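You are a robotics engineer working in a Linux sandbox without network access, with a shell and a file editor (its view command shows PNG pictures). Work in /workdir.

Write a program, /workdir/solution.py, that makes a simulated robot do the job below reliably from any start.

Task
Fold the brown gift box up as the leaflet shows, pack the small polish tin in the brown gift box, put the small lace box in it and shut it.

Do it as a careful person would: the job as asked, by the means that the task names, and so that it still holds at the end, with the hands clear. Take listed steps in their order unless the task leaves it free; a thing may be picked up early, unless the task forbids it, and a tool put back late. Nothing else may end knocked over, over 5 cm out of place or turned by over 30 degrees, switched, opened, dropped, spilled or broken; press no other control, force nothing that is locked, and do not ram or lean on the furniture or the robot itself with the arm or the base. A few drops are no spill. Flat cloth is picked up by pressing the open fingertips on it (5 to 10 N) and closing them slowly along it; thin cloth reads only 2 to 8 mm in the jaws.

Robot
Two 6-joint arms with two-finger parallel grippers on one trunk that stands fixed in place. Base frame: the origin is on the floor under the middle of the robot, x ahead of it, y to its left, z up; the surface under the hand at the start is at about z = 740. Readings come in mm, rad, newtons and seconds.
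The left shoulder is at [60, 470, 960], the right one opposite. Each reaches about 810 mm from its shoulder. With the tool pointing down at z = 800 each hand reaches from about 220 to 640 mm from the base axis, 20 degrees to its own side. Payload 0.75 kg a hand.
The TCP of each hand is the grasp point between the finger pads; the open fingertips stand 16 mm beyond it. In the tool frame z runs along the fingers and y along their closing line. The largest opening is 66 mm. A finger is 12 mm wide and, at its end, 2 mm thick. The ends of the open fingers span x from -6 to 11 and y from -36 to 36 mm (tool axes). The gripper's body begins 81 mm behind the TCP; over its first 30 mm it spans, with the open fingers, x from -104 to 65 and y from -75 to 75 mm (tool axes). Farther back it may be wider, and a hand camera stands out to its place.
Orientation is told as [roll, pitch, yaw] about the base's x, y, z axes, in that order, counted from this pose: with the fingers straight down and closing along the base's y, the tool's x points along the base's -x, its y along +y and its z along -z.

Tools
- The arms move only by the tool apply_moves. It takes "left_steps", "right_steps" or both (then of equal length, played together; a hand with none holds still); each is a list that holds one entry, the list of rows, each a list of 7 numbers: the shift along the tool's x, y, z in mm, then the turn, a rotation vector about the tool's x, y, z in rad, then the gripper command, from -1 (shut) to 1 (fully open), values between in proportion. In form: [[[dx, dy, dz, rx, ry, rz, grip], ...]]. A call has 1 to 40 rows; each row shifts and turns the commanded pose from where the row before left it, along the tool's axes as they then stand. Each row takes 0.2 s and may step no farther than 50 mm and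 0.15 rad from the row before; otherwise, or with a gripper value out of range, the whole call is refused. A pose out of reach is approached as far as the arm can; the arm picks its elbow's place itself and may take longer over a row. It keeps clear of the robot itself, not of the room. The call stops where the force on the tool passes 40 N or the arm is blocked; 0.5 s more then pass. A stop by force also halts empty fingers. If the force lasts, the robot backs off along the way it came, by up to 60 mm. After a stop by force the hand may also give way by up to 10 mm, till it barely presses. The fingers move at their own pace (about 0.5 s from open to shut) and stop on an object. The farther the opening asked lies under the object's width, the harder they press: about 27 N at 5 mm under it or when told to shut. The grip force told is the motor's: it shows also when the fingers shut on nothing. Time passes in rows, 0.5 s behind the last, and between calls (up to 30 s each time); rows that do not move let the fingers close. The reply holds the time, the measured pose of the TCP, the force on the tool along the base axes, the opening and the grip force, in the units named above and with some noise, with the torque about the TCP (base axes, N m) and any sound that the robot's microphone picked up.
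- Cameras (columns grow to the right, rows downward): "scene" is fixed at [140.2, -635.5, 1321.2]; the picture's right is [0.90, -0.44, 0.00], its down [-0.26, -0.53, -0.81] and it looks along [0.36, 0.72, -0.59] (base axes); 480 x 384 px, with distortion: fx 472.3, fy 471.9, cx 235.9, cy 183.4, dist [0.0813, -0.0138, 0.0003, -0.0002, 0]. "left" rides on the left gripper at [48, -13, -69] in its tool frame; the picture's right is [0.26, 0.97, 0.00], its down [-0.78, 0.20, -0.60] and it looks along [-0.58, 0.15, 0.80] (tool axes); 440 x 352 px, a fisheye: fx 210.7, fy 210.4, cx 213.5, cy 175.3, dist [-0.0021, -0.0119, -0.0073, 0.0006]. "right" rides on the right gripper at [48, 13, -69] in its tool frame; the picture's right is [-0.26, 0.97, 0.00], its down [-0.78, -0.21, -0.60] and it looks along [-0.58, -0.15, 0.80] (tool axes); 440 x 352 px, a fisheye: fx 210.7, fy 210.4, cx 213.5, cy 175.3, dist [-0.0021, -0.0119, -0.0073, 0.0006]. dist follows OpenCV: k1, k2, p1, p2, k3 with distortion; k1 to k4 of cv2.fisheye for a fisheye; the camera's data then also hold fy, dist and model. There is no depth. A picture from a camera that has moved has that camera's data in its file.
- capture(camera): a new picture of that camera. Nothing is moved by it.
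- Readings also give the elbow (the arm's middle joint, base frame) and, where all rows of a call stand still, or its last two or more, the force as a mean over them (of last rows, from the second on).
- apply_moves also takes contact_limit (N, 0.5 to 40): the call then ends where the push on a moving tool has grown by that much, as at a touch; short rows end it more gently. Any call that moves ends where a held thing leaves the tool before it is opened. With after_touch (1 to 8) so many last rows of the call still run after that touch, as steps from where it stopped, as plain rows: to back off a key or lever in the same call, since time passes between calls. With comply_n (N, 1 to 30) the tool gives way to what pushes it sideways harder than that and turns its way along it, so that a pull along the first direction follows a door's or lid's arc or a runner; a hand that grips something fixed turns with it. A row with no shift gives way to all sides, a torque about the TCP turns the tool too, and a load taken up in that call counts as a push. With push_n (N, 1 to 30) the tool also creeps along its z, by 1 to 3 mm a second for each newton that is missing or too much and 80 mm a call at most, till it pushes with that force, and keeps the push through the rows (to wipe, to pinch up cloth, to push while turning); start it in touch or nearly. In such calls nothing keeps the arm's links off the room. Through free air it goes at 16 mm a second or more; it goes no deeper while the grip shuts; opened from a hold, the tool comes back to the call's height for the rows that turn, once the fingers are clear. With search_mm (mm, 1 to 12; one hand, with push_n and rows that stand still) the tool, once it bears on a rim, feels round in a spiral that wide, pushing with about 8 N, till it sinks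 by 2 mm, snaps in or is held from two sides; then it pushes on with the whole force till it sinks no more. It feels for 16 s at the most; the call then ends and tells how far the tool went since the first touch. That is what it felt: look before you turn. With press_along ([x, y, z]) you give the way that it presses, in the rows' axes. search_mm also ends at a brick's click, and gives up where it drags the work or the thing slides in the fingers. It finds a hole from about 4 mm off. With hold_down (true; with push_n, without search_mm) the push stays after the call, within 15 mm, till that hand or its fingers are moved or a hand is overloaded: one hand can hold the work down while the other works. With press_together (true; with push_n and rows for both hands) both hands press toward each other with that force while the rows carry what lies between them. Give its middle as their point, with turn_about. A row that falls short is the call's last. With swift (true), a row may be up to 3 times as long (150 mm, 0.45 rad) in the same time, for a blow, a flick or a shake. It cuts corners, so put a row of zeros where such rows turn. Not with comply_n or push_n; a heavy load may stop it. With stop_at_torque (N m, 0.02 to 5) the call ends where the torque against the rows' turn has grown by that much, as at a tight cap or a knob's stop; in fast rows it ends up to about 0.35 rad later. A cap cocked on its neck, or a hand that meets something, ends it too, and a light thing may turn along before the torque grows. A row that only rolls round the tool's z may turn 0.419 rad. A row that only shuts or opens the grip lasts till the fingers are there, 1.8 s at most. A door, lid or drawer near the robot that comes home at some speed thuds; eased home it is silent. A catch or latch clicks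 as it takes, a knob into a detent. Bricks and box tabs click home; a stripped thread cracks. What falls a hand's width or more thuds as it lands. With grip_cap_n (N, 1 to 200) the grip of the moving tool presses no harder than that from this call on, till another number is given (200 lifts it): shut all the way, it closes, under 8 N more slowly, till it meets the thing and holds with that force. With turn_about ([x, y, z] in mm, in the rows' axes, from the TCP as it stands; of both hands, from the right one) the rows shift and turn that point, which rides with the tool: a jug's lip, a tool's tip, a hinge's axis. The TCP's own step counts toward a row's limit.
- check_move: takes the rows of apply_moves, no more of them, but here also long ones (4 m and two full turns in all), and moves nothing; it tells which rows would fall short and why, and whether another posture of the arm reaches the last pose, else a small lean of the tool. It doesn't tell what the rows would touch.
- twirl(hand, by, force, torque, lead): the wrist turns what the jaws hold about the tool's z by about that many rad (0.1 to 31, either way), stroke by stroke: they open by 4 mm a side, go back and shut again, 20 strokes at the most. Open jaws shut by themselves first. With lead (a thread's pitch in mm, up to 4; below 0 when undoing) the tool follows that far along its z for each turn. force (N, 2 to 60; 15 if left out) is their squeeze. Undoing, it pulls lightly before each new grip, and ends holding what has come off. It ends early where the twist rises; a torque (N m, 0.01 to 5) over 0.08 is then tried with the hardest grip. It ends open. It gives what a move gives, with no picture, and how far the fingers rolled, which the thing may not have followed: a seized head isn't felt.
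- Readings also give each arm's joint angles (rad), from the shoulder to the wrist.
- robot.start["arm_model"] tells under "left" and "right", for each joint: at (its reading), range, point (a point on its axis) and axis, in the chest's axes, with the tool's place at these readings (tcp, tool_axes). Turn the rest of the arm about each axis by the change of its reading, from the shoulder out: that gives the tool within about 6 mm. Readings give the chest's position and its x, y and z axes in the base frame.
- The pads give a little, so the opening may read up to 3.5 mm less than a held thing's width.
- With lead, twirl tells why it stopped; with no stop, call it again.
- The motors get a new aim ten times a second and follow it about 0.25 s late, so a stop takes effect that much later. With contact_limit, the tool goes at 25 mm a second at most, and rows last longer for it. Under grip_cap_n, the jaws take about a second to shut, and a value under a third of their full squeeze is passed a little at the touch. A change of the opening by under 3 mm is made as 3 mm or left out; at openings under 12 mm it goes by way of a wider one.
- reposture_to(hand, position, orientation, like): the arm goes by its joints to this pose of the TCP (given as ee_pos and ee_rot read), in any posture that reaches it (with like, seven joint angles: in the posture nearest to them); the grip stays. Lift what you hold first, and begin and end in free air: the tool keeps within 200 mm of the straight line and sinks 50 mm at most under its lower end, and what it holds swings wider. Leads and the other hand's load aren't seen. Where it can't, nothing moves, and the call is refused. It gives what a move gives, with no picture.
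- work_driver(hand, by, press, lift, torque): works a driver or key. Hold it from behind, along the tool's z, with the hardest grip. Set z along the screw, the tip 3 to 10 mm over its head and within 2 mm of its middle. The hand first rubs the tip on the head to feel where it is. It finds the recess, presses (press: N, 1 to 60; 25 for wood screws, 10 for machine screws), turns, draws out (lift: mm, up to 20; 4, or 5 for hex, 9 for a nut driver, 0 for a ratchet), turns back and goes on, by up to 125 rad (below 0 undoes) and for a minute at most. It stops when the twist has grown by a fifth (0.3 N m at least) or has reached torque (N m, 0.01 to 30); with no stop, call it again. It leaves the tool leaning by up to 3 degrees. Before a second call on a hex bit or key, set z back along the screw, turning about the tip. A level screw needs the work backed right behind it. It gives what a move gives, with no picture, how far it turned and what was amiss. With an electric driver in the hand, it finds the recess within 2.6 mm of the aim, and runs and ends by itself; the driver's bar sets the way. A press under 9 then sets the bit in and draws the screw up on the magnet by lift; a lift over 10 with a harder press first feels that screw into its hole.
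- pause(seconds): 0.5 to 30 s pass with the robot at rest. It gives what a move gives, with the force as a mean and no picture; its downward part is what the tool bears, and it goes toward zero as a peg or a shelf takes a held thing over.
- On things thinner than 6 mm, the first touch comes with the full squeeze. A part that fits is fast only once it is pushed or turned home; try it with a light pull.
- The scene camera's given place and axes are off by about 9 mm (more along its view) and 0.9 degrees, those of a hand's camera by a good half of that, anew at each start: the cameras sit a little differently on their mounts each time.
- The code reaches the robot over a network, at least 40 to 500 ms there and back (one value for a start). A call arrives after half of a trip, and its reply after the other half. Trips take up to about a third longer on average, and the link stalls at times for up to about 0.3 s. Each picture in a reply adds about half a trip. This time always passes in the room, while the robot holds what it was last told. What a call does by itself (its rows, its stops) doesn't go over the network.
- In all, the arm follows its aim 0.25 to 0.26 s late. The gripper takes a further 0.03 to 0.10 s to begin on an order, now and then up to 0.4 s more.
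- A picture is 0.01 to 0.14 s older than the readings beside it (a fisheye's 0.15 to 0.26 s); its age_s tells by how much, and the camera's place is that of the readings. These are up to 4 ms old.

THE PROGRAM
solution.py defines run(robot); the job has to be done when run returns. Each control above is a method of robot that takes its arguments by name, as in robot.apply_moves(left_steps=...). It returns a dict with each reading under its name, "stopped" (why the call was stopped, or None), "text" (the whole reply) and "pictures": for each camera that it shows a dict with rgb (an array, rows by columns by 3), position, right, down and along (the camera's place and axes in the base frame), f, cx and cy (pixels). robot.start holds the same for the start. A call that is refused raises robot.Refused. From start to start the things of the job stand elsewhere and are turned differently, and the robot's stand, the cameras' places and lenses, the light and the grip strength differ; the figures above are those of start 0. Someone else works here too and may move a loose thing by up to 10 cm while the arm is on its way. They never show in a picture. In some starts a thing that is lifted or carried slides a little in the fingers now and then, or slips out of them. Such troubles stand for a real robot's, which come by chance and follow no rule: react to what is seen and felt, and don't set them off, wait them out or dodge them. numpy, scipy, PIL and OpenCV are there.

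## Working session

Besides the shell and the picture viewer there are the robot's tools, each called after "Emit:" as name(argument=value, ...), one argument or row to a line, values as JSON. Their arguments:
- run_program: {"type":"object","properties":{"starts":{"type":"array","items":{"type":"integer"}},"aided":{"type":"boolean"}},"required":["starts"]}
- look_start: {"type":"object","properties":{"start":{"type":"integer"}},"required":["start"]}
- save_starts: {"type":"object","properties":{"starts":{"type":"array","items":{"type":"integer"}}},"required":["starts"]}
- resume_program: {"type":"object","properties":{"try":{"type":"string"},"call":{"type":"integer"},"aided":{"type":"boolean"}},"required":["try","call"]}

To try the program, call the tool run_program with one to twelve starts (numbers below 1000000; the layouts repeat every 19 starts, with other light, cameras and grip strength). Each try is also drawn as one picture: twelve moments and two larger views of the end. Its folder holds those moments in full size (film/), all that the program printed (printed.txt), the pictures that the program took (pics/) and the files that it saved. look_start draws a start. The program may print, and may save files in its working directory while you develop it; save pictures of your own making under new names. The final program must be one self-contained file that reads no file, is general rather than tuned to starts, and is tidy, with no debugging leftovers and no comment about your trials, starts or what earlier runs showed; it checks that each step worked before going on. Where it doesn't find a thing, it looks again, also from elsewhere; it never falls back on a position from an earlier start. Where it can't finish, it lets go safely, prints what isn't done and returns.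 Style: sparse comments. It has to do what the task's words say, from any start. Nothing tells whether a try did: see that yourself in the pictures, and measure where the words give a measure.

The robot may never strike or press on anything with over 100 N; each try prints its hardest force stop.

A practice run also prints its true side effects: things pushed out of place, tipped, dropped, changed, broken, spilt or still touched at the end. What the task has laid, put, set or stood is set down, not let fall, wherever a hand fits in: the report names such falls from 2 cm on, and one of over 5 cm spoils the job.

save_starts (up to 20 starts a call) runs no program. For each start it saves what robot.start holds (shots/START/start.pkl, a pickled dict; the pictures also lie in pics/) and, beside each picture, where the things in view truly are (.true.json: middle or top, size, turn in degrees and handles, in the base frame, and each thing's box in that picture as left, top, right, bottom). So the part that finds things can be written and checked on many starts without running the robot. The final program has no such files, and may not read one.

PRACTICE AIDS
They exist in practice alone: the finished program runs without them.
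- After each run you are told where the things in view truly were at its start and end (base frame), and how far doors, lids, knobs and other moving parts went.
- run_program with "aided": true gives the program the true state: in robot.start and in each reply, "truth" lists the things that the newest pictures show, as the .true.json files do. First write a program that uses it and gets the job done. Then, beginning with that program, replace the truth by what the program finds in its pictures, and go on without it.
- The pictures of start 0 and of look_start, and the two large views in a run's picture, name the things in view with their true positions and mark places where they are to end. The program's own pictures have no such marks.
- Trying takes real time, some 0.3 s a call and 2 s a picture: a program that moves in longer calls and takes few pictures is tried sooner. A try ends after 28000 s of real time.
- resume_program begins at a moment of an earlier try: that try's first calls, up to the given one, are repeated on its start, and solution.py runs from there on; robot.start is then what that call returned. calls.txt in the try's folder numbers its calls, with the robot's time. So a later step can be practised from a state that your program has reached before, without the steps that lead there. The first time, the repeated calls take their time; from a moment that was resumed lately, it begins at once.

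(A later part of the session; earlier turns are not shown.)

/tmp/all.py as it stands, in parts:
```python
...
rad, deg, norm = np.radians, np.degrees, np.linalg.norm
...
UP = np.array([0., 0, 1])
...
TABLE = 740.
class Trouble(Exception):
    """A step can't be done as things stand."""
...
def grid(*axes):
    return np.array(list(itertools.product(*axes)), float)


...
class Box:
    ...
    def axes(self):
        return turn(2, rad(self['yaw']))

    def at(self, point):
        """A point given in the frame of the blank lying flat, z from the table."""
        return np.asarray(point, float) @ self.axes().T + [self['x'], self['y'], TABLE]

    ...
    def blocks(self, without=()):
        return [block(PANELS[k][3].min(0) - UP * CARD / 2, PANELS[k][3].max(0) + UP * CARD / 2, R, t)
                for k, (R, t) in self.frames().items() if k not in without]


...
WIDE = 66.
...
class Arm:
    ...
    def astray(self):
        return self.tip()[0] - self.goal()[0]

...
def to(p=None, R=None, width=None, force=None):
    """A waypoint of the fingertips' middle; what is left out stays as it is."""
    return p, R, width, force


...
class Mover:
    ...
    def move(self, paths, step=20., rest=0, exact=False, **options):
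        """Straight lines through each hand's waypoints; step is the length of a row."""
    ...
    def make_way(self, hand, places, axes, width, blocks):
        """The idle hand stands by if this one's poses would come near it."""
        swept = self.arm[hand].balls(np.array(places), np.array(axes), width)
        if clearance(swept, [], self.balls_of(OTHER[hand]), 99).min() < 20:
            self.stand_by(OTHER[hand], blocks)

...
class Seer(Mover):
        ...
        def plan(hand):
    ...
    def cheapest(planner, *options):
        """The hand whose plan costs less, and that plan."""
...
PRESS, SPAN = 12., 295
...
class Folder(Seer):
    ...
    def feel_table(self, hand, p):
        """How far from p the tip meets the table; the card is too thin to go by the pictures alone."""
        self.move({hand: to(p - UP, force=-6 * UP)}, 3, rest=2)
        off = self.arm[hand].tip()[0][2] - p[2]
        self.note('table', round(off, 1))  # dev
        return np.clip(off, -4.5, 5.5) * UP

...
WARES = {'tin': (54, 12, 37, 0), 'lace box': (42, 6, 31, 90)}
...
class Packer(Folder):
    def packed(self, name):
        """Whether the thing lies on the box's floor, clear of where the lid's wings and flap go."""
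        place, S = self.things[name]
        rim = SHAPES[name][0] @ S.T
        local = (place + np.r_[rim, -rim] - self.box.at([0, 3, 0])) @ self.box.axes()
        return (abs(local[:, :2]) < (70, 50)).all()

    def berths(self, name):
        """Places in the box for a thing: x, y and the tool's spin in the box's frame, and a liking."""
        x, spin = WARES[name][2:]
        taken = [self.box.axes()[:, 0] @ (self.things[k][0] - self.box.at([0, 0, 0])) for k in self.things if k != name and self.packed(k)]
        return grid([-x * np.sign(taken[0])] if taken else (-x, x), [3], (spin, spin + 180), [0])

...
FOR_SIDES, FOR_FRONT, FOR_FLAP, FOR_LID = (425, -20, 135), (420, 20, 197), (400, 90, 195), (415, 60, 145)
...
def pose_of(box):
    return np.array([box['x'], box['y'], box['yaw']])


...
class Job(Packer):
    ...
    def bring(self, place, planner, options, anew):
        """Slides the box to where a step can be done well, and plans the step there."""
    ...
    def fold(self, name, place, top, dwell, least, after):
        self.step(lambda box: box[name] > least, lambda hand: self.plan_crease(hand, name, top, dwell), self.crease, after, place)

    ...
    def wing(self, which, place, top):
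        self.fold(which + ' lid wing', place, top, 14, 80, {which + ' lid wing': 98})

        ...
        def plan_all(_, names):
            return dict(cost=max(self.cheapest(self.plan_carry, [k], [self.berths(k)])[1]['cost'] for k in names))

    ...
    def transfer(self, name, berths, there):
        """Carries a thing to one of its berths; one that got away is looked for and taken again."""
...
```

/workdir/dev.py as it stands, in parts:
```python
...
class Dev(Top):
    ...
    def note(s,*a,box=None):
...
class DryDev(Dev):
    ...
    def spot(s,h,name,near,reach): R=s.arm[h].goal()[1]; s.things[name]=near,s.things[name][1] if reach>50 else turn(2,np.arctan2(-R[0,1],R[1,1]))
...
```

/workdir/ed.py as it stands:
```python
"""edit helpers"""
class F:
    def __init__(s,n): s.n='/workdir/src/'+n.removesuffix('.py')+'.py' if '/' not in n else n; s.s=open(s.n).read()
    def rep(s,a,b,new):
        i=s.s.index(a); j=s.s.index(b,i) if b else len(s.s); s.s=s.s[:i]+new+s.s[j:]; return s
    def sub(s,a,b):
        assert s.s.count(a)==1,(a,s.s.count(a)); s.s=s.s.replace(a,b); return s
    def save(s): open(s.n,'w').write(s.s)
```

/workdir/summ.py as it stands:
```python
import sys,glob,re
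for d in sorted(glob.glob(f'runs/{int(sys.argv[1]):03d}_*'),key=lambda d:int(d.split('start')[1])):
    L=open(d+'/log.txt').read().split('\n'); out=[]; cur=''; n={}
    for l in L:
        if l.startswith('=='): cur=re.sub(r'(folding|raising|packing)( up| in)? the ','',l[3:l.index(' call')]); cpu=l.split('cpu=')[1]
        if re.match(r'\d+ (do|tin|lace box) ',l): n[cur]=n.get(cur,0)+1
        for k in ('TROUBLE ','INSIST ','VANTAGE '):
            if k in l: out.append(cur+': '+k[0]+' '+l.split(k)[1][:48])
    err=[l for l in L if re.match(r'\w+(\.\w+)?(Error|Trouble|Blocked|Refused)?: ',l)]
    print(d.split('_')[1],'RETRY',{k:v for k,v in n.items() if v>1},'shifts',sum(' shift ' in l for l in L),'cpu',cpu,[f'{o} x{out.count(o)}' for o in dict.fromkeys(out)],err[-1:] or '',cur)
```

```bash
cd /workdir; python3 - <<'E'
import glob,numpy as np,collections
rows=collections.defaultdict(list)
for f in sorted(glob.glob('runs/07[0-6]_start*/forces.txt')):
    st=int(f.split('start')[1].split('/')[0])
    for l in open(f):
        a=l.split()
        if len(a)==8: rows[a[7]].append((st,int(a[0]),a[1],*map(float,a[2:7])))
for k,v in rows.items():
    s=np.array([r[3] for r in v]); F=np.array([r[7] for r in v]); std=np.array([r[0]%19 not in (8,16) for r in v])
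    out=[]
    for lo,hi in ((0,310),(310,330),(330,350),(350,380),(380,420),(420,700)):
        m=(s>=lo)&(s<hi)
        out.append(f"{lo}: n{m.sum()}/{(m&std).sum()} p90={np.percentile(F[m],90):.0f} mx={F[m].max():.0f}" if m.any() else '-')
    print(k,'|'.join(out))
print([(r[0],r[2][0],r[3],r[7]) for r in rows['lift_lid'] if r[6]==7.6])
E
```

```text
press -|-|-|350: n1/0 p90=15 mx=15|380: n88/74 p90=24 mx=28|420: n1670/1467 p90=24 mx=33
lift_lid 0: n6/6 p90=19 mx=19|310: n18/9 p90=19 mx=25|330: n39/16 p90=26 mx=31|350: n23/23 p90=23 mx=29|380: n9/9 p90=23 mx=25|420: n81/81 p90=20 mx=24
feel_table 0: n4/3 p90=22 mx=29|310: n12/3 p90=27 mx=28|330: n16/6 p90=24 mx=29|350: n7/7 p90=26 mx=26|380: n3/3 p90=21 mx=22|420: n28/27 p90=19 mx=20
rise 0: n1/0 p90=10 mx=10|310: n2/0 p90=9 mx=9|330: n11/11 p90=10 mx=10|350: n45/43 p90=10 mx=11|380: n126/107 p90=10 mx=12|420: n1422/1267 p90=15 mx=20
shift 0: n137/105 p90=7 mx=9|310: n14/14 p90=8 mx=9|330: n1/0 p90=6 mx=6|350: n7/0 p90=8 mx=8|380: n24/14 p90=8 mx=9|420: n1077/904 p90=7 mx=17
crease 0: n17/0 p90=16 mx=25|310: n17/7 p90=11 mx=12|330: n58/51 p90=10 mx=12|350: n273/260 p90=10 mx=16|380: n433/407 p90=13 mx=35|420: n3547/3168 p90=23 mx=35
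trim 0: n70/41 p90=10 mx=11|310: n81/59 p90=9 mx=10|330: n81/73 p90=9 mx=11|350: n197/181 p90=9 mx=11|380: n65/59 p90=10 mx=11|420: n403/341 p90=16 mx=24
fold_ear -|-|-|-|380: n56/50 p90=20 mx=28|420: n776/686 p90=18 mx=27
roll -|-|-|350: n78/65 p90=10 mx=26|380: n36/27 p90=19 mx=26|420: n379/310 p90=26 mx=31
pinch_wall -|-|-|-|380: n1/0 p90=25 mx=25|420: n247/209 p90=25 mx=31
raise_back 0: n7/0 p90=14 mx=21|-|-|-|380: n118/116 p90=24 mx=31|420: n334/298 p90=20 mx=30
carry 0: n31/0 p90=14 mx=18|310: n40/36 p90=12 mx=16|330: n45/45 p90=13 mx=36|350: n67/55 p90=12 mx=14|380: n55/55 p90=12 mx=19|420: n268/205 p90=17 mx=22
set_down 0: n36/0 p90=11 mx=19|310: n8/0 p90=11 mx=12|-|350: n12/0 p90=12 mx=12|-|420: n412/368 p90=10 mx=31
retreat 0: n9/0 p90=8 mx=8|-|330: n19/5 p90=6 mx=6|350: n7/7 p90=7 mx=7|380: n1/1 p90=5 mx=5|420: n45/10 p90=18 mx=20
shut 0: n50/44 p90=11 mx=12|310: n37/33 p90=12 mx=13|330: n13/13 p90=13 mx=13|350: n7/7 p90=12 mx=12|380: n3/3 p90=12 mx=13|420: n867/812 p90=16 mx=30
bear_down -|-|-|-|-|420: n84/82 p90=27 mx=34
latch -|-|-|-|-|420: n40/36 p90=12 mx=15
push 0: n2/0 p90=16 mx=17|310: n10/0 p90=15 mx=20|330: n2/0 p90=17 mx=18|-|380: n4/0 p90=12 mx=12|420: n6/0 p90=12 mx=12
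travel -|-|-|-|-|420: n1/0 p90=4 mx=4
[(100, 'r', 447.0, 19.6), (101, 'r', 307.0, 19.3), (102, 'r', 527.0, 20.7), (104, 'r', 447.0, 15.3), (105, 'r', 492.0, 21.7), (106, 'r', 341.0, 25.9), (107, 'r', 477.0, 17.3), (108, 'r', 473.0, 21.3), (109, 'r', 326.0, 19.0), (110, 'r', 397.0, 25.0), (112, 'r', 348.0, 21.1), (113, 'r', 513.0, 20.3), (114, 'r', 371.0, 17.3), (115, 'r', 493.0, 17.0), (116, 'r', 359.0, 23.6), (117, 'r', 463.0, 17.0), (118, 'r', 537.0, 19.9), (119, 'r', 446.0, 19.7), (120, 'r', 307.0, 19.3), (121, 'r', 526.0, 15.5), (123, 'r', 447.0, 18.0), (124, 'r', 493.0, 20.2), (125, 'r', 341.0, 25.4), (126, 'r', 476.0, 19.0), (127, 'r', 474.0, 16.8), (128, 'r', 325.0, 17.7), (129, 'r', 396.0, 23.1), (130, 'r', 339.0, 30.0), (131, 'r', 350.0, 5.8), (131, 'r', 350.0, 28.6), (132, 'r', 513.0, 20.3), (133, 'r', 371.0, 19.3), (134, 'r', 494.0, 15.0), (135, 'r', 359.0, 11.1), (135, 'r', 359.0, 27.6), (136, 'r', 463.0, 21.9), (137, 'r', 536.0, 14.8), (138, 'r', 447.0, 18.8), (139, 'r', 307.0, 18.8), (140, 'r', 526.0, 19.4), (142, 'r', 448.0, 20.1), (143, 'r', 493.0, 18.9), (144, 'r', 340.0, 10.7), (144, 'r', 340.0, 26.0), (145, 'r', 475.0, 20.5), (146, 'r', 473.0, 21.8), (141, 'r', 333.0, 25.6), (147, 'r', 325.0, 18.8), (148, 'r', 396.0, 20.9), (149, 'r', 331.0, 31.3), (150, 'r', 349.0, 24.5), (151, 'r', 514.0, 23.8), (168, 'r', 332.0, 25.4), (179, 'r', 314.0, 24.9), (187, 'r', 328.0, 8.5), (187, 'r', 329.0, 9.8), (187, 'r', 329.0, 5.2), (187, 'r', 330.0, 8.2), (187, 'r', 331.0, 9.1), (187, 'r', 332.0, 9.3), (187, 'r', 334.0, 10.4), (187, 'r', 335.0, 23.4)]
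```

```bash
cd /workdir; python3 summ.py 76 | cut -c1-220; python3 tuckdata.py 76 | cut -c1-220; for s in 141 149 168 179 187 147 148 150 151; do echo -n "$s: "; grep -o -E "(rlw|llw)=[0-9]+" runs/076_start$s/log.txt | tr '\n' ' '; echo; done
```

```text
start141 RETRY {'making room': 2, 'shutting the box': 2} shifts 8 cpu 426 []  end
start147 RETRY {'shutting the box': 2} shifts 4 cpu 230 []  end
start148 RETRY {'shutting the box': 2} shifts 6 cpu 241 []  end
start149 RETRY {'making room': 2, 'shutting the box': 2} shifts 10 cpu 582 []  end
start150 RETRY {'shutting the box': 2} shifts 6 cpu 259 []  end
start151 RETRY {'shutting the box': 2} shifts 5 cpu 209 []  end
start160 RETRY {'making room': 2} shifts 0 cpu 50 ['making room: T the tin is not in the jaws Re[ 0 -4  2] |  x1', 'making room: I the tin is nowhere to be seen Le[1 0 6] |  x1', 'making room: T the tin is not where it w
start168 RETRY {'making room': 2, 'lace box': 2, 'shutting the box': 2} shifts 11 cpu 633 ['lace box: T stopped in row 9 (right hand): the held thing le x1']  end
start179 RETRY {'making room': 2, 'left lid wing': 5, 'shutting the box': 2} shifts 8 cpu 479 ['left lid wing: T stopped in row 6 (right hand): the force on the  x1', 'left lid wing: T stopped in row 5 (right hand): the 
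start187 RETRY {'making room': 2, 'lid': 8, 'tin': 2, 'shutting the box': 2} shifts 9 cpu 610 ['lid: T stopped in row 5 (right hand): the force on the  x7', 'lid: I it did not take Re[ 1  4 -4] |  x1', 'tin: T the tin is
141: rlw=21 rlw=172 rlw=105 llw=17 llw=153 llw=94 
149: llw=2 llw=0 rlw=17 rlw=158 rlw=98 llw=22 llw=156 llw=97 rlw=100 rlw=98 rlw=102 rlw=98 llw=98 llw=96 llw=98 
168: rlw=0 llw=2 llw=0 rlw=0 rlw=20 rlw=169 rlw=103 llw=22 llw=149 llw=95 llw=99 llw=95 rlw=106 rlw=103 rlw=106 rlw=103 llw=98 llw=95 llw=98 
179: rlw=18 rlw=154 rlw=94 llw=19 llw=154 llw=95 llw=97 llw=96 llw=94 llw=96 
187: rlw=20 rlw=163 rlw=102 llw=23 llw=156 llw=96 llw=111 llw=96 llw=111 llw=96 llw=110 llw=95 llw=110 
147: rlw=19 rlw=160 rlw=98 llw=24 llw=156 llw=98 rlw=104 rlw=98 
148: llw=4 llw=0 llw=4 rlw=23 llw=0 rlw=152 rlw=93 llw=2 llw=0 llw=3 llw=0 llw=24 llw=141 llw=89 rlw=94 rlw=92 
150: rlw=22 rlw=157 rlw=96 llw=24 llw=156 llw=97 llw=94 llw=96 
151: rlw=19 rlw=166 rlw=102 llw=25 llw=156 llw=97 
```

```bash
cd /workdir; python3 - <<'E'
from ed import F
f=F('f_pack')
f.sub("""        taken = [self.box.axes()[:, 0] @ (self.things[k][0] - self.box.at([0, 0, 0])) for k in self.things if k != name and self.packed(k)]
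        return grid([-x * np.sign(taken[0])] if taken else (-x, x), [3], (spin, spin + 180), [0])
""","""        return grid(x * np.array(self.free_sides), [3], (spin, spin + 180), [0])
""")
f.sub("""class Packer(Folder):
""","""class Packer(Folder):
    free_sides = (-1, 1)

""")
f.sub("""        start, R = plan['way'][1], plan['Rs'][1]
        self.make_way(hand, plan['way'], plan['Rs'], WIDE, self.box.blocks())
        self.move({hand: to(start + 28 * UP, R)}, 12, exact=True)
        self.move({hand: to(start)}, 4, rest=1)
""","""        place, start, R = self.things[name][0], plan['way'][1], plan['Rs'][1]
        self.make_way(hand, plan['way'], plan['Rs'], WIDE, self.box.blocks())
        self.move({hand: to(start + 28 * UP, R)}, 12, exact=True)
        self.spot(hand, name, place, 0)
        if norm(self.things[name][0] - place) > 7:
            raise Trouble(f'the {name} has been moved')
        self.move({hand: to(start)}, 4, rest=1)
        self.note('down', arm.astray()[2].round())  # dev
        if arm.astray()[2] > 10:
            raise Trouble('a finger has come down on something')
""")
f.save()
f=F('g_job')
f.sub("""        def plan_all(_, names):
            return dict(cost=max(self.cheapest(self.plan_carry, [k], [self.berths(k)])[1]['cost'] for k in names))

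        loose = [k for k in WARES if not self.packed(k)]
        for names in [loose, [name]] * (name in loose):
            with contextlib.suppress(Blocked):
                self.bring(pose_of(self.box), plan_all, [[names]], False)
                break
        if name in loose:
            self.transfer(name, self.berths, self.packed)
""","""        def plan_all(_, names):
            return dict(cost=max(self.cheapest(self.plan_carry, [k], [self.berths(k)])[1]['cost'] for k in names))

        if not self.packed(name):
            for names in (list(self.things), [name]):
                with contextlib.suppress(Blocked):
                    self.bring(pose_of(self.box), plan_all, [[names]], False)
                    break
            self.transfer(name, self.berths, self.packed)
        place, _ = self.things.pop(name)
        self.free_sides = (-1,) if self.box.axes()[:, 0] @ (place - self.box.at([0, 0, 0])) > 0 else (1,)
""")
f.sub("""        self.things.clear()
""","")
f.sub("""        before, smooth = self.box, True
        try:
            action(hand, plan)
        except Trouble as why:
""","""        before, smooth = self.box, True
        try:
            action(hand, plan)
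            self.strain = 0
        except Trouble as why:
            self.strain = min(self.strain + 1, 2) if 'force' in str(why) else 0
""")
f.sub("""    def wing(self, which, place, top):
        self.fold(which + ' lid wing', place, top, 14,""","""    def wing(self, which, place):
        self.fold(which + ' lid wing', place, 156, 14,""")
f.sub("'right', FOR_FLAP, 156)","'right', FOR_FLAP)"); f.sub("'left', FOR_LID, 152)","'left', FOR_LID)")
f.save()
f=F('e_fold')
f.sub("""class Folder(Seer):
""","""class Folder(Seer):
    # How many force stops in a row there have been; the fingers then drag less on the table.
    strain = 0

""")
f.sub("np.minimum(gap * .6, 20), 2)","np.minimum(gap * .6, 20), 2 + 1.5 * self.strain)")
f.sub("np.r_[[WIDE] * 4, widths[::-3]], liking, blocks)","np.r_[[WIDE] * 4, widths[::-3]], liking, blocks, span=SPAN)")
f.sub("""        way = way + self.feel_table(hand, way[2]) - .5 * UP
        self.move({hand: [to(way[2], force=-3 * UP), to(way[3], force=pushes[0] - 3 * UP)]}, 3, rest=1)
""","""        way, drag = way + self.feel_table(hand, way[2]) + (.6 * self.strain - .5) * UP, (1.5 * self.strain - 3) * UP
        self.move({hand: [to(way[2], force=drag), to(way[3], force=pushes[0] + drag)]}, 3, rest=1)
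""")
f.save()
f=F('c_move'); f.sub("ways[..., 2] < TABLE + 20","ways[..., 2] < TABLE + 35"); f.save()
E
cat dev.py
```

```text
"""harness: logging against truth, checkpoints"""
import sys,glob,pickle,os,time,traceback
from scipy.optimize import least_squares
SRC=''.join(open(f).read() for f in sorted(glob.glob('/workdir/src/*.py')))
open('/tmp/all.py','w').write(SRC); exec(compile(SRC,'/tmp/all.py','exec'))
np.set_printoptions(precision=1,suppress=True,linewidth=200)
DRY=bool(os.environ.get('DRY'))
def from_truth(t,box):
    t={x['name'][15:] or 'base':x for x in t if x['name'].startswith('brown gift box') and 'inside' not in x['name']}
    box=box.but({k:x['now'] for k,x in t.items() if 'now' in x})
    if 'base' in t: box=box.but({'x':t['base']['centre'][0],'y':t['base']['centre'][1],'yaw':t['base']['yaw']%360})
    keys=['x','y','yaw','z','rock','roll']+[k for k in CREASES if k not in t]; v0=np.array([box[k] for k in keys],float)
    def res(v):
        F=box.but(dict(zip(keys,v))).frames(); r=[(v-v0)[3:]*.003]
        for k,x in t.items():
            if k=='base': r.append(F[k][1]-x['centre'])
            else:
                R,o=F[PANELS[k][0]]; a=R@PANELS[k][2][:,0]; d=x['pivot']-(R@PANELS[k][1]+o); r.append(d if 'ear' in k else d-a*(a@d))
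        return np.concatenate(r)
    s=least_squares(res,v0,loss='soft_l1',max_nfev=15); x=s.x.copy(); x[3:]=(x[3:]+150)%360-150; return box.but(dict(zip(keys,x)))
def short(k): return ''.join(w[0] for w in k.split()) if ' ' in k else k
def show(box,old=None): return ' '.join(f'{short(k)}={v:.0f}' for k,v in box.v.items() if abs(v-(old[k] if old else 0))>(2 if old else 1.4))
def diff(a,b,t=3.5): return 'd(%.0f %.0f %.1f) '%(a['x']-b['x'],a['y']-b['y'],(a['yaw']-b['yaw']+180)%360-180)+' '.join(f'{short(k)}:{a[k]:.0f}/{b[k]:.0f}' for k in list(a.v)[3:] if abs(a[k]-b[k])>t)
FMAX=31
class Spy:
    def __init__(s,robot,n): s.r=robot; s.n=n; s.start=robot.start; s.last=robot.start; s.Refused=getattr(robot,'Refused',Exception); s.sounds=[]; s.truth=[]
    def __getattr__(s,k):
        def f(**kw):
            r=getattr(s.r,k)(**kw); s.n+=1; s.last=r
            s.sounds+=[f'F{h[0]}={norm(r[h+"_ft_force"]):.0f}@{s.n}' for h in HANDS if h+'_ft_force' in r and norm(r[h+'_ft_force'])>FMAX]
            s.truth=(s.truth if k=='capture' else [])+list(r.get('truth') or [])
            s.sounds+=[l[:250 if 'reach' in l else 60] for l in r['text'].split('\n') if not DRY and any(w in l for w in('sound','click','thud','heard','out of reach'))]
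            return r
        return f
Top=[c for c in list(globals().values()) if isinstance(c,type) and issubclass(c,Mover)][-1]
class Dev(Top):
    shown=None; verbose=False; spoil=False
    def note(s,*a,box=None):
        if DRY and a[0] in('held','top','over','down','pinched','rocked','level','seat','seated','table','touch','lid','free','half','tucked','out','front','gripped','set down','pushed'): return
        if a[0]=='search' and a[1]<=1 and a[2] is None: return
        o=[]; ref=box or s.box
        for h,arm in s.arm.items():
            e=arm.tip()[0]-arm.goal()[0]
            if norm(e)>3.5 and ref and not box: o.append(h[0].upper()+'e'+str((ref.axes().T@e).round().astype(int)))
        t=s.robot.truth
        now=from_truth(t,ref) if ref and any('gift' in x['name'] for x in t) else None
        txt=''
        if now is not None: txt=show(now,s.shown); s.shown=now
        if box: txt=f'#{len(SHOTS)-1} '+(diff(box,now)+' | '+txt if now else show(box))
        if a[0] in('spot','locate'):
            for x in t[::-1]:
                if a[1] in x['name'] and 'goal' not in x['name']: txt=f"#{len(SHOTS)-1} true {np.array(x['centre'])} yaw {x.get('yaw')}"; break
        print(s.robot.n,*a,*o,'|',txt,*s.robot.sounds,file=LOG,flush=True); s.robot.sounds=[]
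    def note_(s,*a,**k): pass
    def send(s,rows,**k):
        try: r=Top.send(s,rows,**k)
        finally:
            for h,way in rows.items():
                a=s.arm[h]; L=[a.links(w[0]) for w in way]; low=[norm(l[3][3]-a.shoulder) for l in L if l[0][2]<TABLE+60]
                if low:
                    with open('forces.txt','a') as f: print(s.robot.n,h,round(min(low)),round(low[-1]),round(max(low)),round(norm(way[-1][2]),1),round(norm(s.robot.last.get(h+'_ft_force',0)),1),[x.name for x in traceback.extract_stack()[-5:-1] if x.name not in('move','grip','send')][-1],file=f)
        if s.verbose and not DRY:
            f=[x.name for x in traceback.extract_stack()[-4:-1]]
            s.note(' ',[x for x in f if x not in('move',)][-1],*[h[0].upper()+str((s.box.axes().T@(s.arm[h].tip()[0]-s.box.at([0,0,0]))).round().astype(int))+'w%.0f'%s.arm[h].opening for h in rows])
        if DRY:
            for h in rows:
                c=clearance(s.balls_of(h),s.fixtures()[:4],s.balls_of(OTHER[h]))
                if c<0: print(s.robot.n,'TIGHT',h,round(float(c)),round(float(clearance(s.balls_of(h),s.fixtures()[:4]))))
        return r
    def snap(s,c):
        if DRY: return
        r=s.robot.capture(camera=c); SHOTS.append(dict(cam=c,pic=r['pictures'][c],q={h:a.q.copy() for h,a in s.arm.items()},w={h:a.opening for h,a in s.arm.items()},truth=r.get('truth'),prior=s.box and s.box.v,n=s.robot.n,errors=dict(s.errors)))
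        with open('shots.pkl','ab') as f: pickle.dump(SHOTS[-1],f)
        return r
    def view(s,c,picture=None):
        if picture is None: picture=s.robot.start['pictures'][c] if DRY else s.snap(c)['pictures'][c]
        return Top.view(s,c,picture)
    def mark(s,name):
        d={k:v for k,v in s.__dict__.items() if k!='robot'}
        MARKS[name]=pickle.dumps((d,s.robot.n)); pickle.dump(MARKS,open('marks.pkl','wb')); print(f'== {name} call {s.robot.n} t={s.robot.last.get("time_s",0):.0f} cpu={time.process_time():.0f}',file=LOG,flush=True)
class DryDev(Dev):
    def get_bearings(s):
        from util import truth
        T=truth(s.robot.r.n); b=T['brown gift box']; s.box=Box(*b['centre'][:2],b['yaw']%360); s.margin=13
        for k,n in(('tin','small polish tin'),('lace box','small lace box')): s.things[k]=np.r_[T[n]['centre'][:2],TABLE],turn(2,rad(T[n].get('yaw') or 0))
        n=s.robot.r.n%19; e=308 if n in(1,11,6,8) else 258; Q=turn(2,rad(-45 if n in(8,16) else 0))
        s.rims=[(Q@[-1.,0,0],-e),(Q@[0,-1.,0],{8:225,16:179}.get(n,272))]
        near,S={8:(np.array([552,-515,740.]),turn(2,rad(-138))),16:(np.array([644,-384,740.]),turn(2,rad(-130)))}.get(n,(np.array([730+e-258,-6,740.]),turn(2,rad(-97))))
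        y0={8:485,16:530}.get(n,440 if e==258 else 392)
        s.clutter=[block((e+95+85*k,y0-25,0),(e+145+85*k,y0+25,65),Q,(0,0,740)) for k in range(3)]+[block((e+60,y0+50,0),(e+330,y0+130,65),Q,(0,0,740))]
        s.leaflet=[block((-212,-98,0),(212,98,12),S,near),block((-212,0,0),(212,98,180),S,near),block((-212,0,0),(212,40,300),S@turn(0,-rad(27)),near-98*S[:,1])]
        for h in HANDS: s.anchor(h)
        s.home(*HANDS)
    def look(s,*a,**k): pass
    glance=locate=look
    def drift(s,*a): return 0*UP
    def likeliest(s,h,boxes): return boxes[9 if len(boxes)<30 else -3]
    def spot(s,h,name,near,reach): R=s.arm[h].goal()[1]; s.things[name]=near,s.things[name][1] if reach>50 else turn(2,np.arctan2(-R[0,1],R[1,1]))
SPOIL=();SHOTS=[];MARKS={};LOG=None
def rundir(n,start=None): return sorted(glob.glob(f'/workdir/runs/{n:03d}_start{"*" if start is None else start}'))[0]
def log(*a): print(*a,file=LOG,flush=True)
def job(robot,run=None,mark=None,start=None):
    global LOG; LOG=sys.stdout if DRY else open('log.txt','w'); C=DryDev if DRY else Dev
    if run is None:
        j=C(Spy(robot,0))
        if not DRY: pickle.dump(robot.start,open('start.pkl','wb')); j.spoil=int(os.getcwd().split('start')[-1]) in SPOIL
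    else:
        d,n=pickle.loads(pickle.load(open(rundir(run,start)+'/marks.pkl','rb'))[mark]); j=C.__new__(C); j.clicks=0; j.clutter=[]; j.random=np.random.default_rng(0); j.__dict__.update(d); j.robot=Spy(robot,n)
    if DRY: robot.job=j
    return j
def guarded(f):
    def run(robot):
        try: f(robot)
        except Exception: traceback.print_exc(limit=-4,file=LOG); LOG.flush()
    return run
```

```bash
cd /workdir && wc -l src/*.py && cat src/f_pack.py && cat dev.py
```

```text
   160 src/a_geom.py
   120 src/b_arm.py
   209 src/c_move.py
   650 src/d_see.py
   601 src/e_fold.py
   138 src/f_pack.py
   312 src/g_job.py
  2190 total


# The width that the jaws take, their squeeze, and in the box: the distance from its middle and the tool's spin.
WARES = {'tin': (54, 12, 37, 0), 'lace box': (42, 6, 31, 90)}
GRIP_HEIGHT, CARRY_HEIGHT = 5, 70


def lifted(p):
    return p * [1, 1, 0] + (TABLE + CARRY_HEIGHT) * UP


class Packer(Folder):
    free_sides = (-1, 1)

    def packed(self, name):
        """Whether the thing lies on the box's floor, clear of where the lid's wings and flap go."""
        place, S = self.things[name]
        rim = SHAPES[name][0] @ S.T
        local = (place + np.r_[rim, -rim] - self.box.at([0, 3, 0])) @ self.box.axes()
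        return (abs(local[:, :2]) < (70, 50)).all()

    def berths(self, name):
        """Places in the box for a thing: x, y and the tool's spin in the box's frame, and a liking."""
        x, spin = WARES[name][2:]
        return grid(x * np.array(self.free_sides), [3], (spin, spin + 180), [0])

    def lay_bys(self, name):
        """Free places on the table, well away from where the arms work together, in the same form."""
        c = grid(range(-400, 401, 10), range(-400, 521, 10), range(0, 180, 30))
        places = self.box.at(c * [1, 1, 0])
        reach = np.min([norm((places - arm.shoulder)[:, :2], axis=1) for arm in self.arm.values()], 0)
        away = norm(places - onto_table(self.rims, MIDDLE, 70), axis=1)
        c, places, reach, away = (a[(abs(reach - 440) < 250) & (away > 230) & (inside(self.rims, places) > 20)] for a in (c, places, reach, away))
        rim = np.einsum('nij,kj->nki', turn(2, rad(c[:, 2] + self.box['yaw'])), SHAPES[name][0][::2])
        rim = places[:, None] + np.concatenate([rim, -rim], 1)
        room = np.minimum(distance_to(self.box.blocks() + self.fixtures(name), rim), inside(self.rims, rim) + 8).min(1)
        liking = 6 * np.exp(-room / 15) + np.maximum(0, 450 - away) / 40 + np.maximum(0, reach - 450) / 60 + np.maximum(0, 260 - reach) / 20
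        liking += np.maximum(0, 85 - distance_to(self.leaflet, places + 100 * UP)) / 10
        order = [i for i in np.argsort(liking) if room[i] > 8]
        best = np.array(order)[np.sort(np.unique(c[order] // (40, 40, 60), axis=0, return_index=True)[1])[:60]]
        return np.r_[np.c_[c[best], liking[best]], np.c_[c[best] + (0, 0, 180), liking[best]]]

    def berth(self, x, y, spin, tilt):
        """The tips' place and the tool's axes for setting a thing down."""
        return self.grounded(self.box.at(np.stack([x, y, 0 * x], -1))) + GRIP_HEIGHT * UP, self.box.axes() @ aim(spin, tilt)

    def plan_carry(self, hand, name, berths, like=None):
        """The jaws come from above, and keep to the tool axes given as like if they can."""
        place, S = self.things[name]
        inward = norm(berths[0, :2]) < 60
        c = grid(range(0, 360, 20 if name == 'tin' else 180), range(-48, 49, 8), range(len(berths)), (0, -150, 150) if inward else [0])
        spin, tilt, (x, y, last, liking), bow = c[:, 0], c[:, 1], berths[c[:, 2].astype(int)].T, c[:, 3]
        start, grips = np.tile(place + GRIP_HEIGHT * UP, (len(c), 1)), S @ aim(spin, tilt)
        end, drops = self.berth(x, y, last, tilt)
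        swing, t = wrap(rad(last + self.box['yaw'] - spin) - np.arctan2(S[1, 0], S[0, 0])), 1 - np.linspace(1, 0, 10) ** (1 + inward)
        aside = np.cross(UP, end - start) * (bow / (norm(end - start, axis=1) + 1))[:, None]
        across = lifted(start[:, None] + (end - start)[:, None] * t[:, None] + aside[:, None] * (4 * t * (1 - t))[:, None])
        ways = np.concatenate([np.stack([hover(start, grips), start], 1), across, np.stack([end, hover(end, drops) + 10 * UP], 1)], 1)
        Rs = turn(2, swing[:, None] * np.r_[0, 0, t, 1, 1]) @ grips[:, None]
        widths = [WIDE] * 2 + [WARES[name][0] + 6] * 12
        liking = liking + abs(tilt) / 4 + abs(swing) / 2 + abs(bow) / 300 + (0 if like is None else 2 * norm(grips - like, axis=(1, 2)))
        if inward:
            liking += 9 * (distance_to(self.box.blocks(set(PANELS) - set(family('lid'))), across).min(1) < 52)
        i, cost = self.choose(hand, ways, Rs, widths, liking, self.box.blocks(['base']), without=name, jump=1)
        return dict(name=name, way=ways[i], Rs=Rs[i], berths=berths, berth=(x[i], y[i], last[i], tilt[i]), inward=inward, cost=cost)

    def spot(self, hand, name, near, reach):
        """Where one picture from close above shows the thing."""
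        place, S, (score,) = find_thing([self.view(hand)], name, near, reach, self.box.blocks(['base']), self.rims)
        self.note('spot', name, place, round(score, 2))  # dev
        if score < (.45 if norm(place - near) < 12 else .6):
            self.things[name] = near, S
            raise Trouble(f'the {name} is not where it was')
        self.things[name] = self.grounded(place), S

    def holds(self, hand, name):
        return -5 < self.arm[hand].opening - WARES[name][0] < 3

    def set_down(self, hand, name, p):
        self.move({hand: to(p + 12 * UP)}, 6)
        self.move({hand: to(p - UP)}, 2, rest=2)
        self.note('set down', self.arm[hand].opening)  # dev
        self.grip(hand, WARES[name][0] + 8, 4, grip_cap_n=200)
        self.move({hand: [to(p + 50 * UP), to(hover(p, self.arm[hand].goal()[1]) + 10 * UP, None, WIDE)]}, 8, rest=2)

    def put_back(self, hand, name, start, R):
        """After a carry that went wrong: the thing is set down where it came from, unless it is gone."""
        arm = self.arm[hand]
        for _ in range(3):
            self.pause(1)
            self.things[name] = self.grounded(arm.tip()[0]), self.things[name][1]
            if not self.holds(hand, name):
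                return
            with contextlib.suppress(Trouble):
                self.move({hand: [to(lifted(arm.goal()[0])), to(lifted(start), R)]}, 8)
                self.set_down(hand, name, start)
                self.things[name] = self.grounded(start), self.things[name][1]
                return

    def carry(self, hand, plan):
        name, arm = plan['name'], self.arm[hand]
        for _ in range(4):
            place, R = self.things[name][0], plan['Rs'][0]
            self.make_way(hand, plan['way'], plan['Rs'], WIDE, self.box.blocks())
            self.travel(hand, plan['way'][0], R, WIDE, self.box.blocks(), rest=2)
            self.spot(hand, name, place, 119)
            plan = self.plan_carry(hand, name, plan['berths'], R)
            if norm(self.things[name][0] - place) < 15 and norm(to_vec(plan['Rs'][0].T @ R)) < .5:
                break
        else:
            raise Trouble(f'the {name} does not stay put')
        place, start, R = self.things[name][0], plan['way'][1], plan['Rs'][1]
        self.make_way(hand, plan['way'], plan['Rs'], WIDE, self.box.blocks())
        self.move({hand: to(start + 28 * UP, R)}, 12, exact=True)
        self.spot(hand, name, place, 0)
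        if norm(self.things[name][0] - place) > 7:
            raise Trouble(f'the {name} has been moved')
        self.move({hand: to(start)}, 4, rest=1)
        self.note('down', arm.astray()[2].round())  # dev
        if arm.astray()[2] > 10:
            raise Trouble('a finger has come down on something')
        self.grip(hand, 0, 8, grip_cap_n=WARES[name][1])
        self.note('gripped', arm.opening)  # dev
        if not self.holds(hand, name):
            raise Trouble(f'the {name} is not in the jaws')
        try:
            self.move({hand: [to(*pose) for pose in zip(plan['way'][2:-2], plan['Rs'][2:-2])]}, 10, rest=2)
            if plan['inward']:
                self.glance(*HANDS)
            end, turned = self.berth(*plan['berth'])
            self.move({hand: to(lifted(end), turned)}, 10, exact=True)
            if not self.holds(hand, name):
                raise Trouble(f'the {name} has slipped')
            self.set_down(hand, name, end)
        except Trouble:
            self.put_back(hand, name, start, R)
            raise
        self.spot(hand, name, self.grounded(end), 35)
"""harness: logging against truth, checkpoints"""
import sys,glob,pickle,os,time,traceback
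from scipy.optimize import least_squares
SRC=''.join(open(f).read() for f in sorted(glob.glob('/workdir/src/*.py')))
open('/tmp/all.py','w').write(SRC); exec(compile(SRC,'/tmp/all.py','exec'))
np.set_printoptions(precision=1,suppress=True,linewidth=200)
DRY=bool(os.environ.get('DRY'))
def from_truth(t,box):
    t={x['name'][15:] or 'base':x for x in t if x['name'].startswith('brown gift box') and 'inside' not in x['name']}
    box=box.but({k:x['now'] for k,x in t.items() if 'now' in x})
    if 'base' in t: box=box.but({'x':t['base']['centre'][0],'y':t['base']['centre'][1],'yaw':t['base']['yaw']%360})
    keys=['x','y','yaw','z','rock','roll']+[k for k in CREASES if k not in t]; v0=np.array([box[k] for k in keys],float)
    def res(v):
        F=box.but(dict(zip(keys,v))).frames(); r=[(v-v0)[3:]*.003]
        for k,x in t.items():
            if k=='base': r.append(F[k][1]-x['centre'])
            else:
                R,o=F[PANELS[k][0]]; a=R@PANELS[k][2][:,0]; d=x['pivot']-(R@PANELS[k][1]+o); r.append(d if 'ear' in k else d-a*(a@d))
        return np.concatenate(r)
    s=least_squares(res,v0,loss='soft_l1',max_nfev=15); x=s.x.copy(); x[3:]=(x[3:]+150)%360-150; return box.but(dict(zip(keys,x)))
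def short(k): return ''.join(w[0] for w in k.split()) if ' ' in k else k
def show(box,old=None): return ' '.join(f'{short(k)}={v:.0f}' for k,v in box.v.items() if abs(v-(old[k] if old else 0))>(2 if old else 1.4))
def diff(a,b,t=3.5): return 'd(%.0f %.0f %.1f) '%(a['x']-b['x'],a['y']-b['y'],(a['yaw']-b['yaw']+180)%360-180)+' '.join(f'{short(k)}:{a[k]:.0f}/{b[k]:.0f}' for k in list(a.v)[3:] if abs(a[k]-b[k])>t)
FMAX=31
class Spy:
    def __init__(s,robot,n): s.r=robot; s.n=n; s.start=robot.start; s.last=robot.start; s.Refused=getattr(robot,'Refused',Exception); s.sounds=[]; s.truth=[]
    def __getattr__(s,k):
        def f(**kw):
            r=getattr(s.r,k)(**kw); s.n+=1; s.last=r
            s.sounds+=[f'F{h[0]}={norm(r[h+"_ft_force"]):.0f}@{s.n}' for h in HANDS if h+'_ft_force' in r and norm(r[h+'_ft_force'])>FMAX]
            s.truth=(s.truth if k=='capture' else [])+list(r.get('truth') or [])
            s.sounds+=[l[:250 if 'reach' in l else 60] for l in r['text'].split('\n') if not DRY and any(w in l for w in('sound','click','thud','heard','out of reach'))]
            return r
        return f
Top=[c for c in list(globals().values()) if isinstance(c,type) and issubclass(c,Mover)][-1]
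class Dev(Top):
    shown=None; verbose=False; spoil=False
    def note(s,*a,box=None):
        if DRY and a[0] in('held','top','over','down','pinched','rocked','level','seat','seated','table','touch','lid','free','half','tucked','out','front','gripped','set down','pushed'): return
        if a[0]=='search' and a[1]<=1 and a[2] is None: return
        o=[]; ref=box or s.box
        for h,arm in s.arm.items():
            e=arm.tip()[0]-arm.goal()[0]
            if norm(e)>3.5 and ref and not box: o.append(h[0].upper()+'e'+str((ref.axes().T@e).round().astype(int)))
        t=s.robot.truth
        now=from_truth(t,ref) if ref and any('gift' in x['name'] for x in t) else None
        txt=''
        if now is not None: txt=show(now,s.shown); s.shown=now
        if box: txt=f'#{len(SHOTS)-1} '+(diff(box,now)+' | '+txt if now else show(box))
        if a[0] in('spot','locate'):
            for x in t[::-1]:
                if a[1] in x['name'] and 'goal' not in x['name']: txt=f"#{len(SHOTS)-1} true {np.array(x['centre'])} yaw {x.get('yaw')}"; break
        print(s.robot.n,*a,*o,'|',txt,*s.robot.sounds,file=LOG,flush=True); s.robot.sounds=[]
    def note_(s,*a,**k): pass
    def send(s,rows,**k):
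        try: r=Top.send(s,rows,**k)
        finally:
            for h,way in rows.items():
                a=s.arm[h]; L=[a.links(w[0]) for w in way]; low=[norm(l[3][3]-a.shoulder) for l in L if l[0][2]<TABLE+60]
                if low:
                    with open('forces.txt','a') as f: print(s.robot.n,h,round(min(low)),round(low[-1]),round(max(low)),round(norm(way[-1][2]),1),round(norm(s.robot.last.get(h+'_ft_force',0)),1),[x.name for x in traceback.extract_stack()[-5:-1] if x.name not in('move','grip','send')][-1],file=f)
        if s.verbose and not DRY:
            f=[x.name for x in traceback.extract_stack()[-4:-1]]
            s.note(' ',[x for x in f if x not in('move',)][-1],*[h[0].upper()+str((s.box.axes().T@(s.arm[h].tip()[0]-s.box.at([0,0,0]))).round().astype(int))+'w%.0f'%s.arm[h].opening for h in rows])
        if DRY:
            for h in rows:
                c=clearance(s.balls_of(h),s.fixtures()[:4],s.balls_of(OTHER[h]))
                if c<0: print(s.robot.n,'TIGHT',h,round(float(c)),round(float(clearance(s.balls_of(h),s.fixtures()[:4]))))
        return r
    def snap(s,c):
        if DRY: return
        r=s.robot.capture(camera=c); SHOTS.append(dict(cam=c,pic=r['pictures'][c],q={h:a.q.copy() for h,a in s.arm.items()},w={h:a.opening for h,a in s.arm.items()},truth=r.get('truth'),prior=s.box and s.box.v,n=s.robot.n,errors=dict(s.errors)))
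        with open('shots.pkl','ab') as f: pickle.dump(SHOTS[-1],f)
        return r
    def view(s,c,picture=None):
        if picture is None: picture=s.robot.start['pictures'][c] if DRY else s.snap(c)['pictures'][c]
        return Top.view(s,c,picture)
    def mark(s,name):
        d={k:v for k,v in s.__dict__.items() if k!='robot'}
        MARKS[name]=pickle.dumps((d,s.robot.n)); pickle.dump(MARKS,open('marks.pkl','wb')); print(f'== {name} call {s.robot.n} t={s.robot.last.get("time_s",0):.0f} cpu={time.process_time():.0f}',file=LOG,flush=True)
class DryDev(Dev):
    def get_bearings(s):
        from util import truth
        T=truth(s.robot.r.n); b=T['brown gift box']; s.box=Box(*b['centre'][:2],b['yaw']%360); s.margin=13
        for k,n in(('tin','small polish tin'),('lace box','small lace box')): s.things[k]=np.r_[T[n]['centre'][:2],TABLE],turn(2,rad(T[n].get('yaw') or 0))
        n=s.robot.r.n%19; e=308 if n in(1,11,6,8) else 258; Q=turn(2,rad(-45 if n in(8,16) else 0))
        s.rims=[(Q@[-1.,0,0],-e),(Q@[0,-1.,0],{8:225,16:179}.get(n,272))]
        near,S={8:(np.array([552,-515,740.]),turn(2,rad(-138))),16:(np.array([644,-384,740.]),turn(2,rad(-130)))}.get(n,(np.array([730+e-258,-6,740.]),turn(2,rad(-97))))
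        y0={8:485,16:530}.get(n,440 if e==258 else 392)
        s.clutter=[block((e+95+85*k,y0-25,0),(e+145+85*k,y0+25,65),Q,(0,0,740)) for k in range(3)]+[block((e+60,y0+50,0),(e+330,y0+130,65),Q,(0,0,740))]
        s.leaflet=[block((-212,-98,0),(212,98,12),S,near),block((-212,0,0),(212,98,180),S,near),block((-212,0,0),(212,40,300),S@turn(0,-rad(27)),near-98*S[:,1])]
        for h in HANDS: s.anchor(h)
        s.home(*HANDS)
    def look(s,*a,**k): pass
    glance=locate=look
    def drift(s,*a): return 0*UP
    def likeliest(s,h,boxes): return boxes[9 if len(boxes)<30 else -3]
    def spot(s,h,name,near,reach): R=s.arm[h].goal()[1]; s.things[name]=near,s.things[name][1] if reach>50 else turn(2,np.arctan2(-R[0,1],R[1,1]))
SPOIL=();SHOTS=[];MARKS={};LOG=None
def rundir(n,start=None): return sorted(glob.glob(f'/workdir/runs/{n:03d}_start{"*" if start is None else start}'))[0]
def log(*a): print(*a,file=LOG,flush=True)
def job(robot,run=None,mark=None,start=None):
    global LOG; LOG=sys.stdout if DRY else open('log.txt','w'); C=DryDev if DRY else Dev
    if run is None:
        j=C(Spy(robot,0))
        if not DRY: pickle.dump(robot.start,open('start.pkl','wb')); j.spoil=int(os.getcwd().split('start')[-1]) in SPOIL
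    else:
        d,n=pickle.loads(pickle.load(open(rundir(run,start)+'/marks.pkl','rb'))[mark]); j=C.__new__(C); j.clicks=0; j.clutter=[]; j.random=np.random.default_rng(0); j.__dict__.update(d); j.robot=Spy(robot,n)
    if DRY: robot.job=j
    return j
def guarded(f):
    def run(robot):
        try: f(robot)
        except Exception: traceback.print_exc(limit=-4,file=LOG); LOG.flush()
    return run
```

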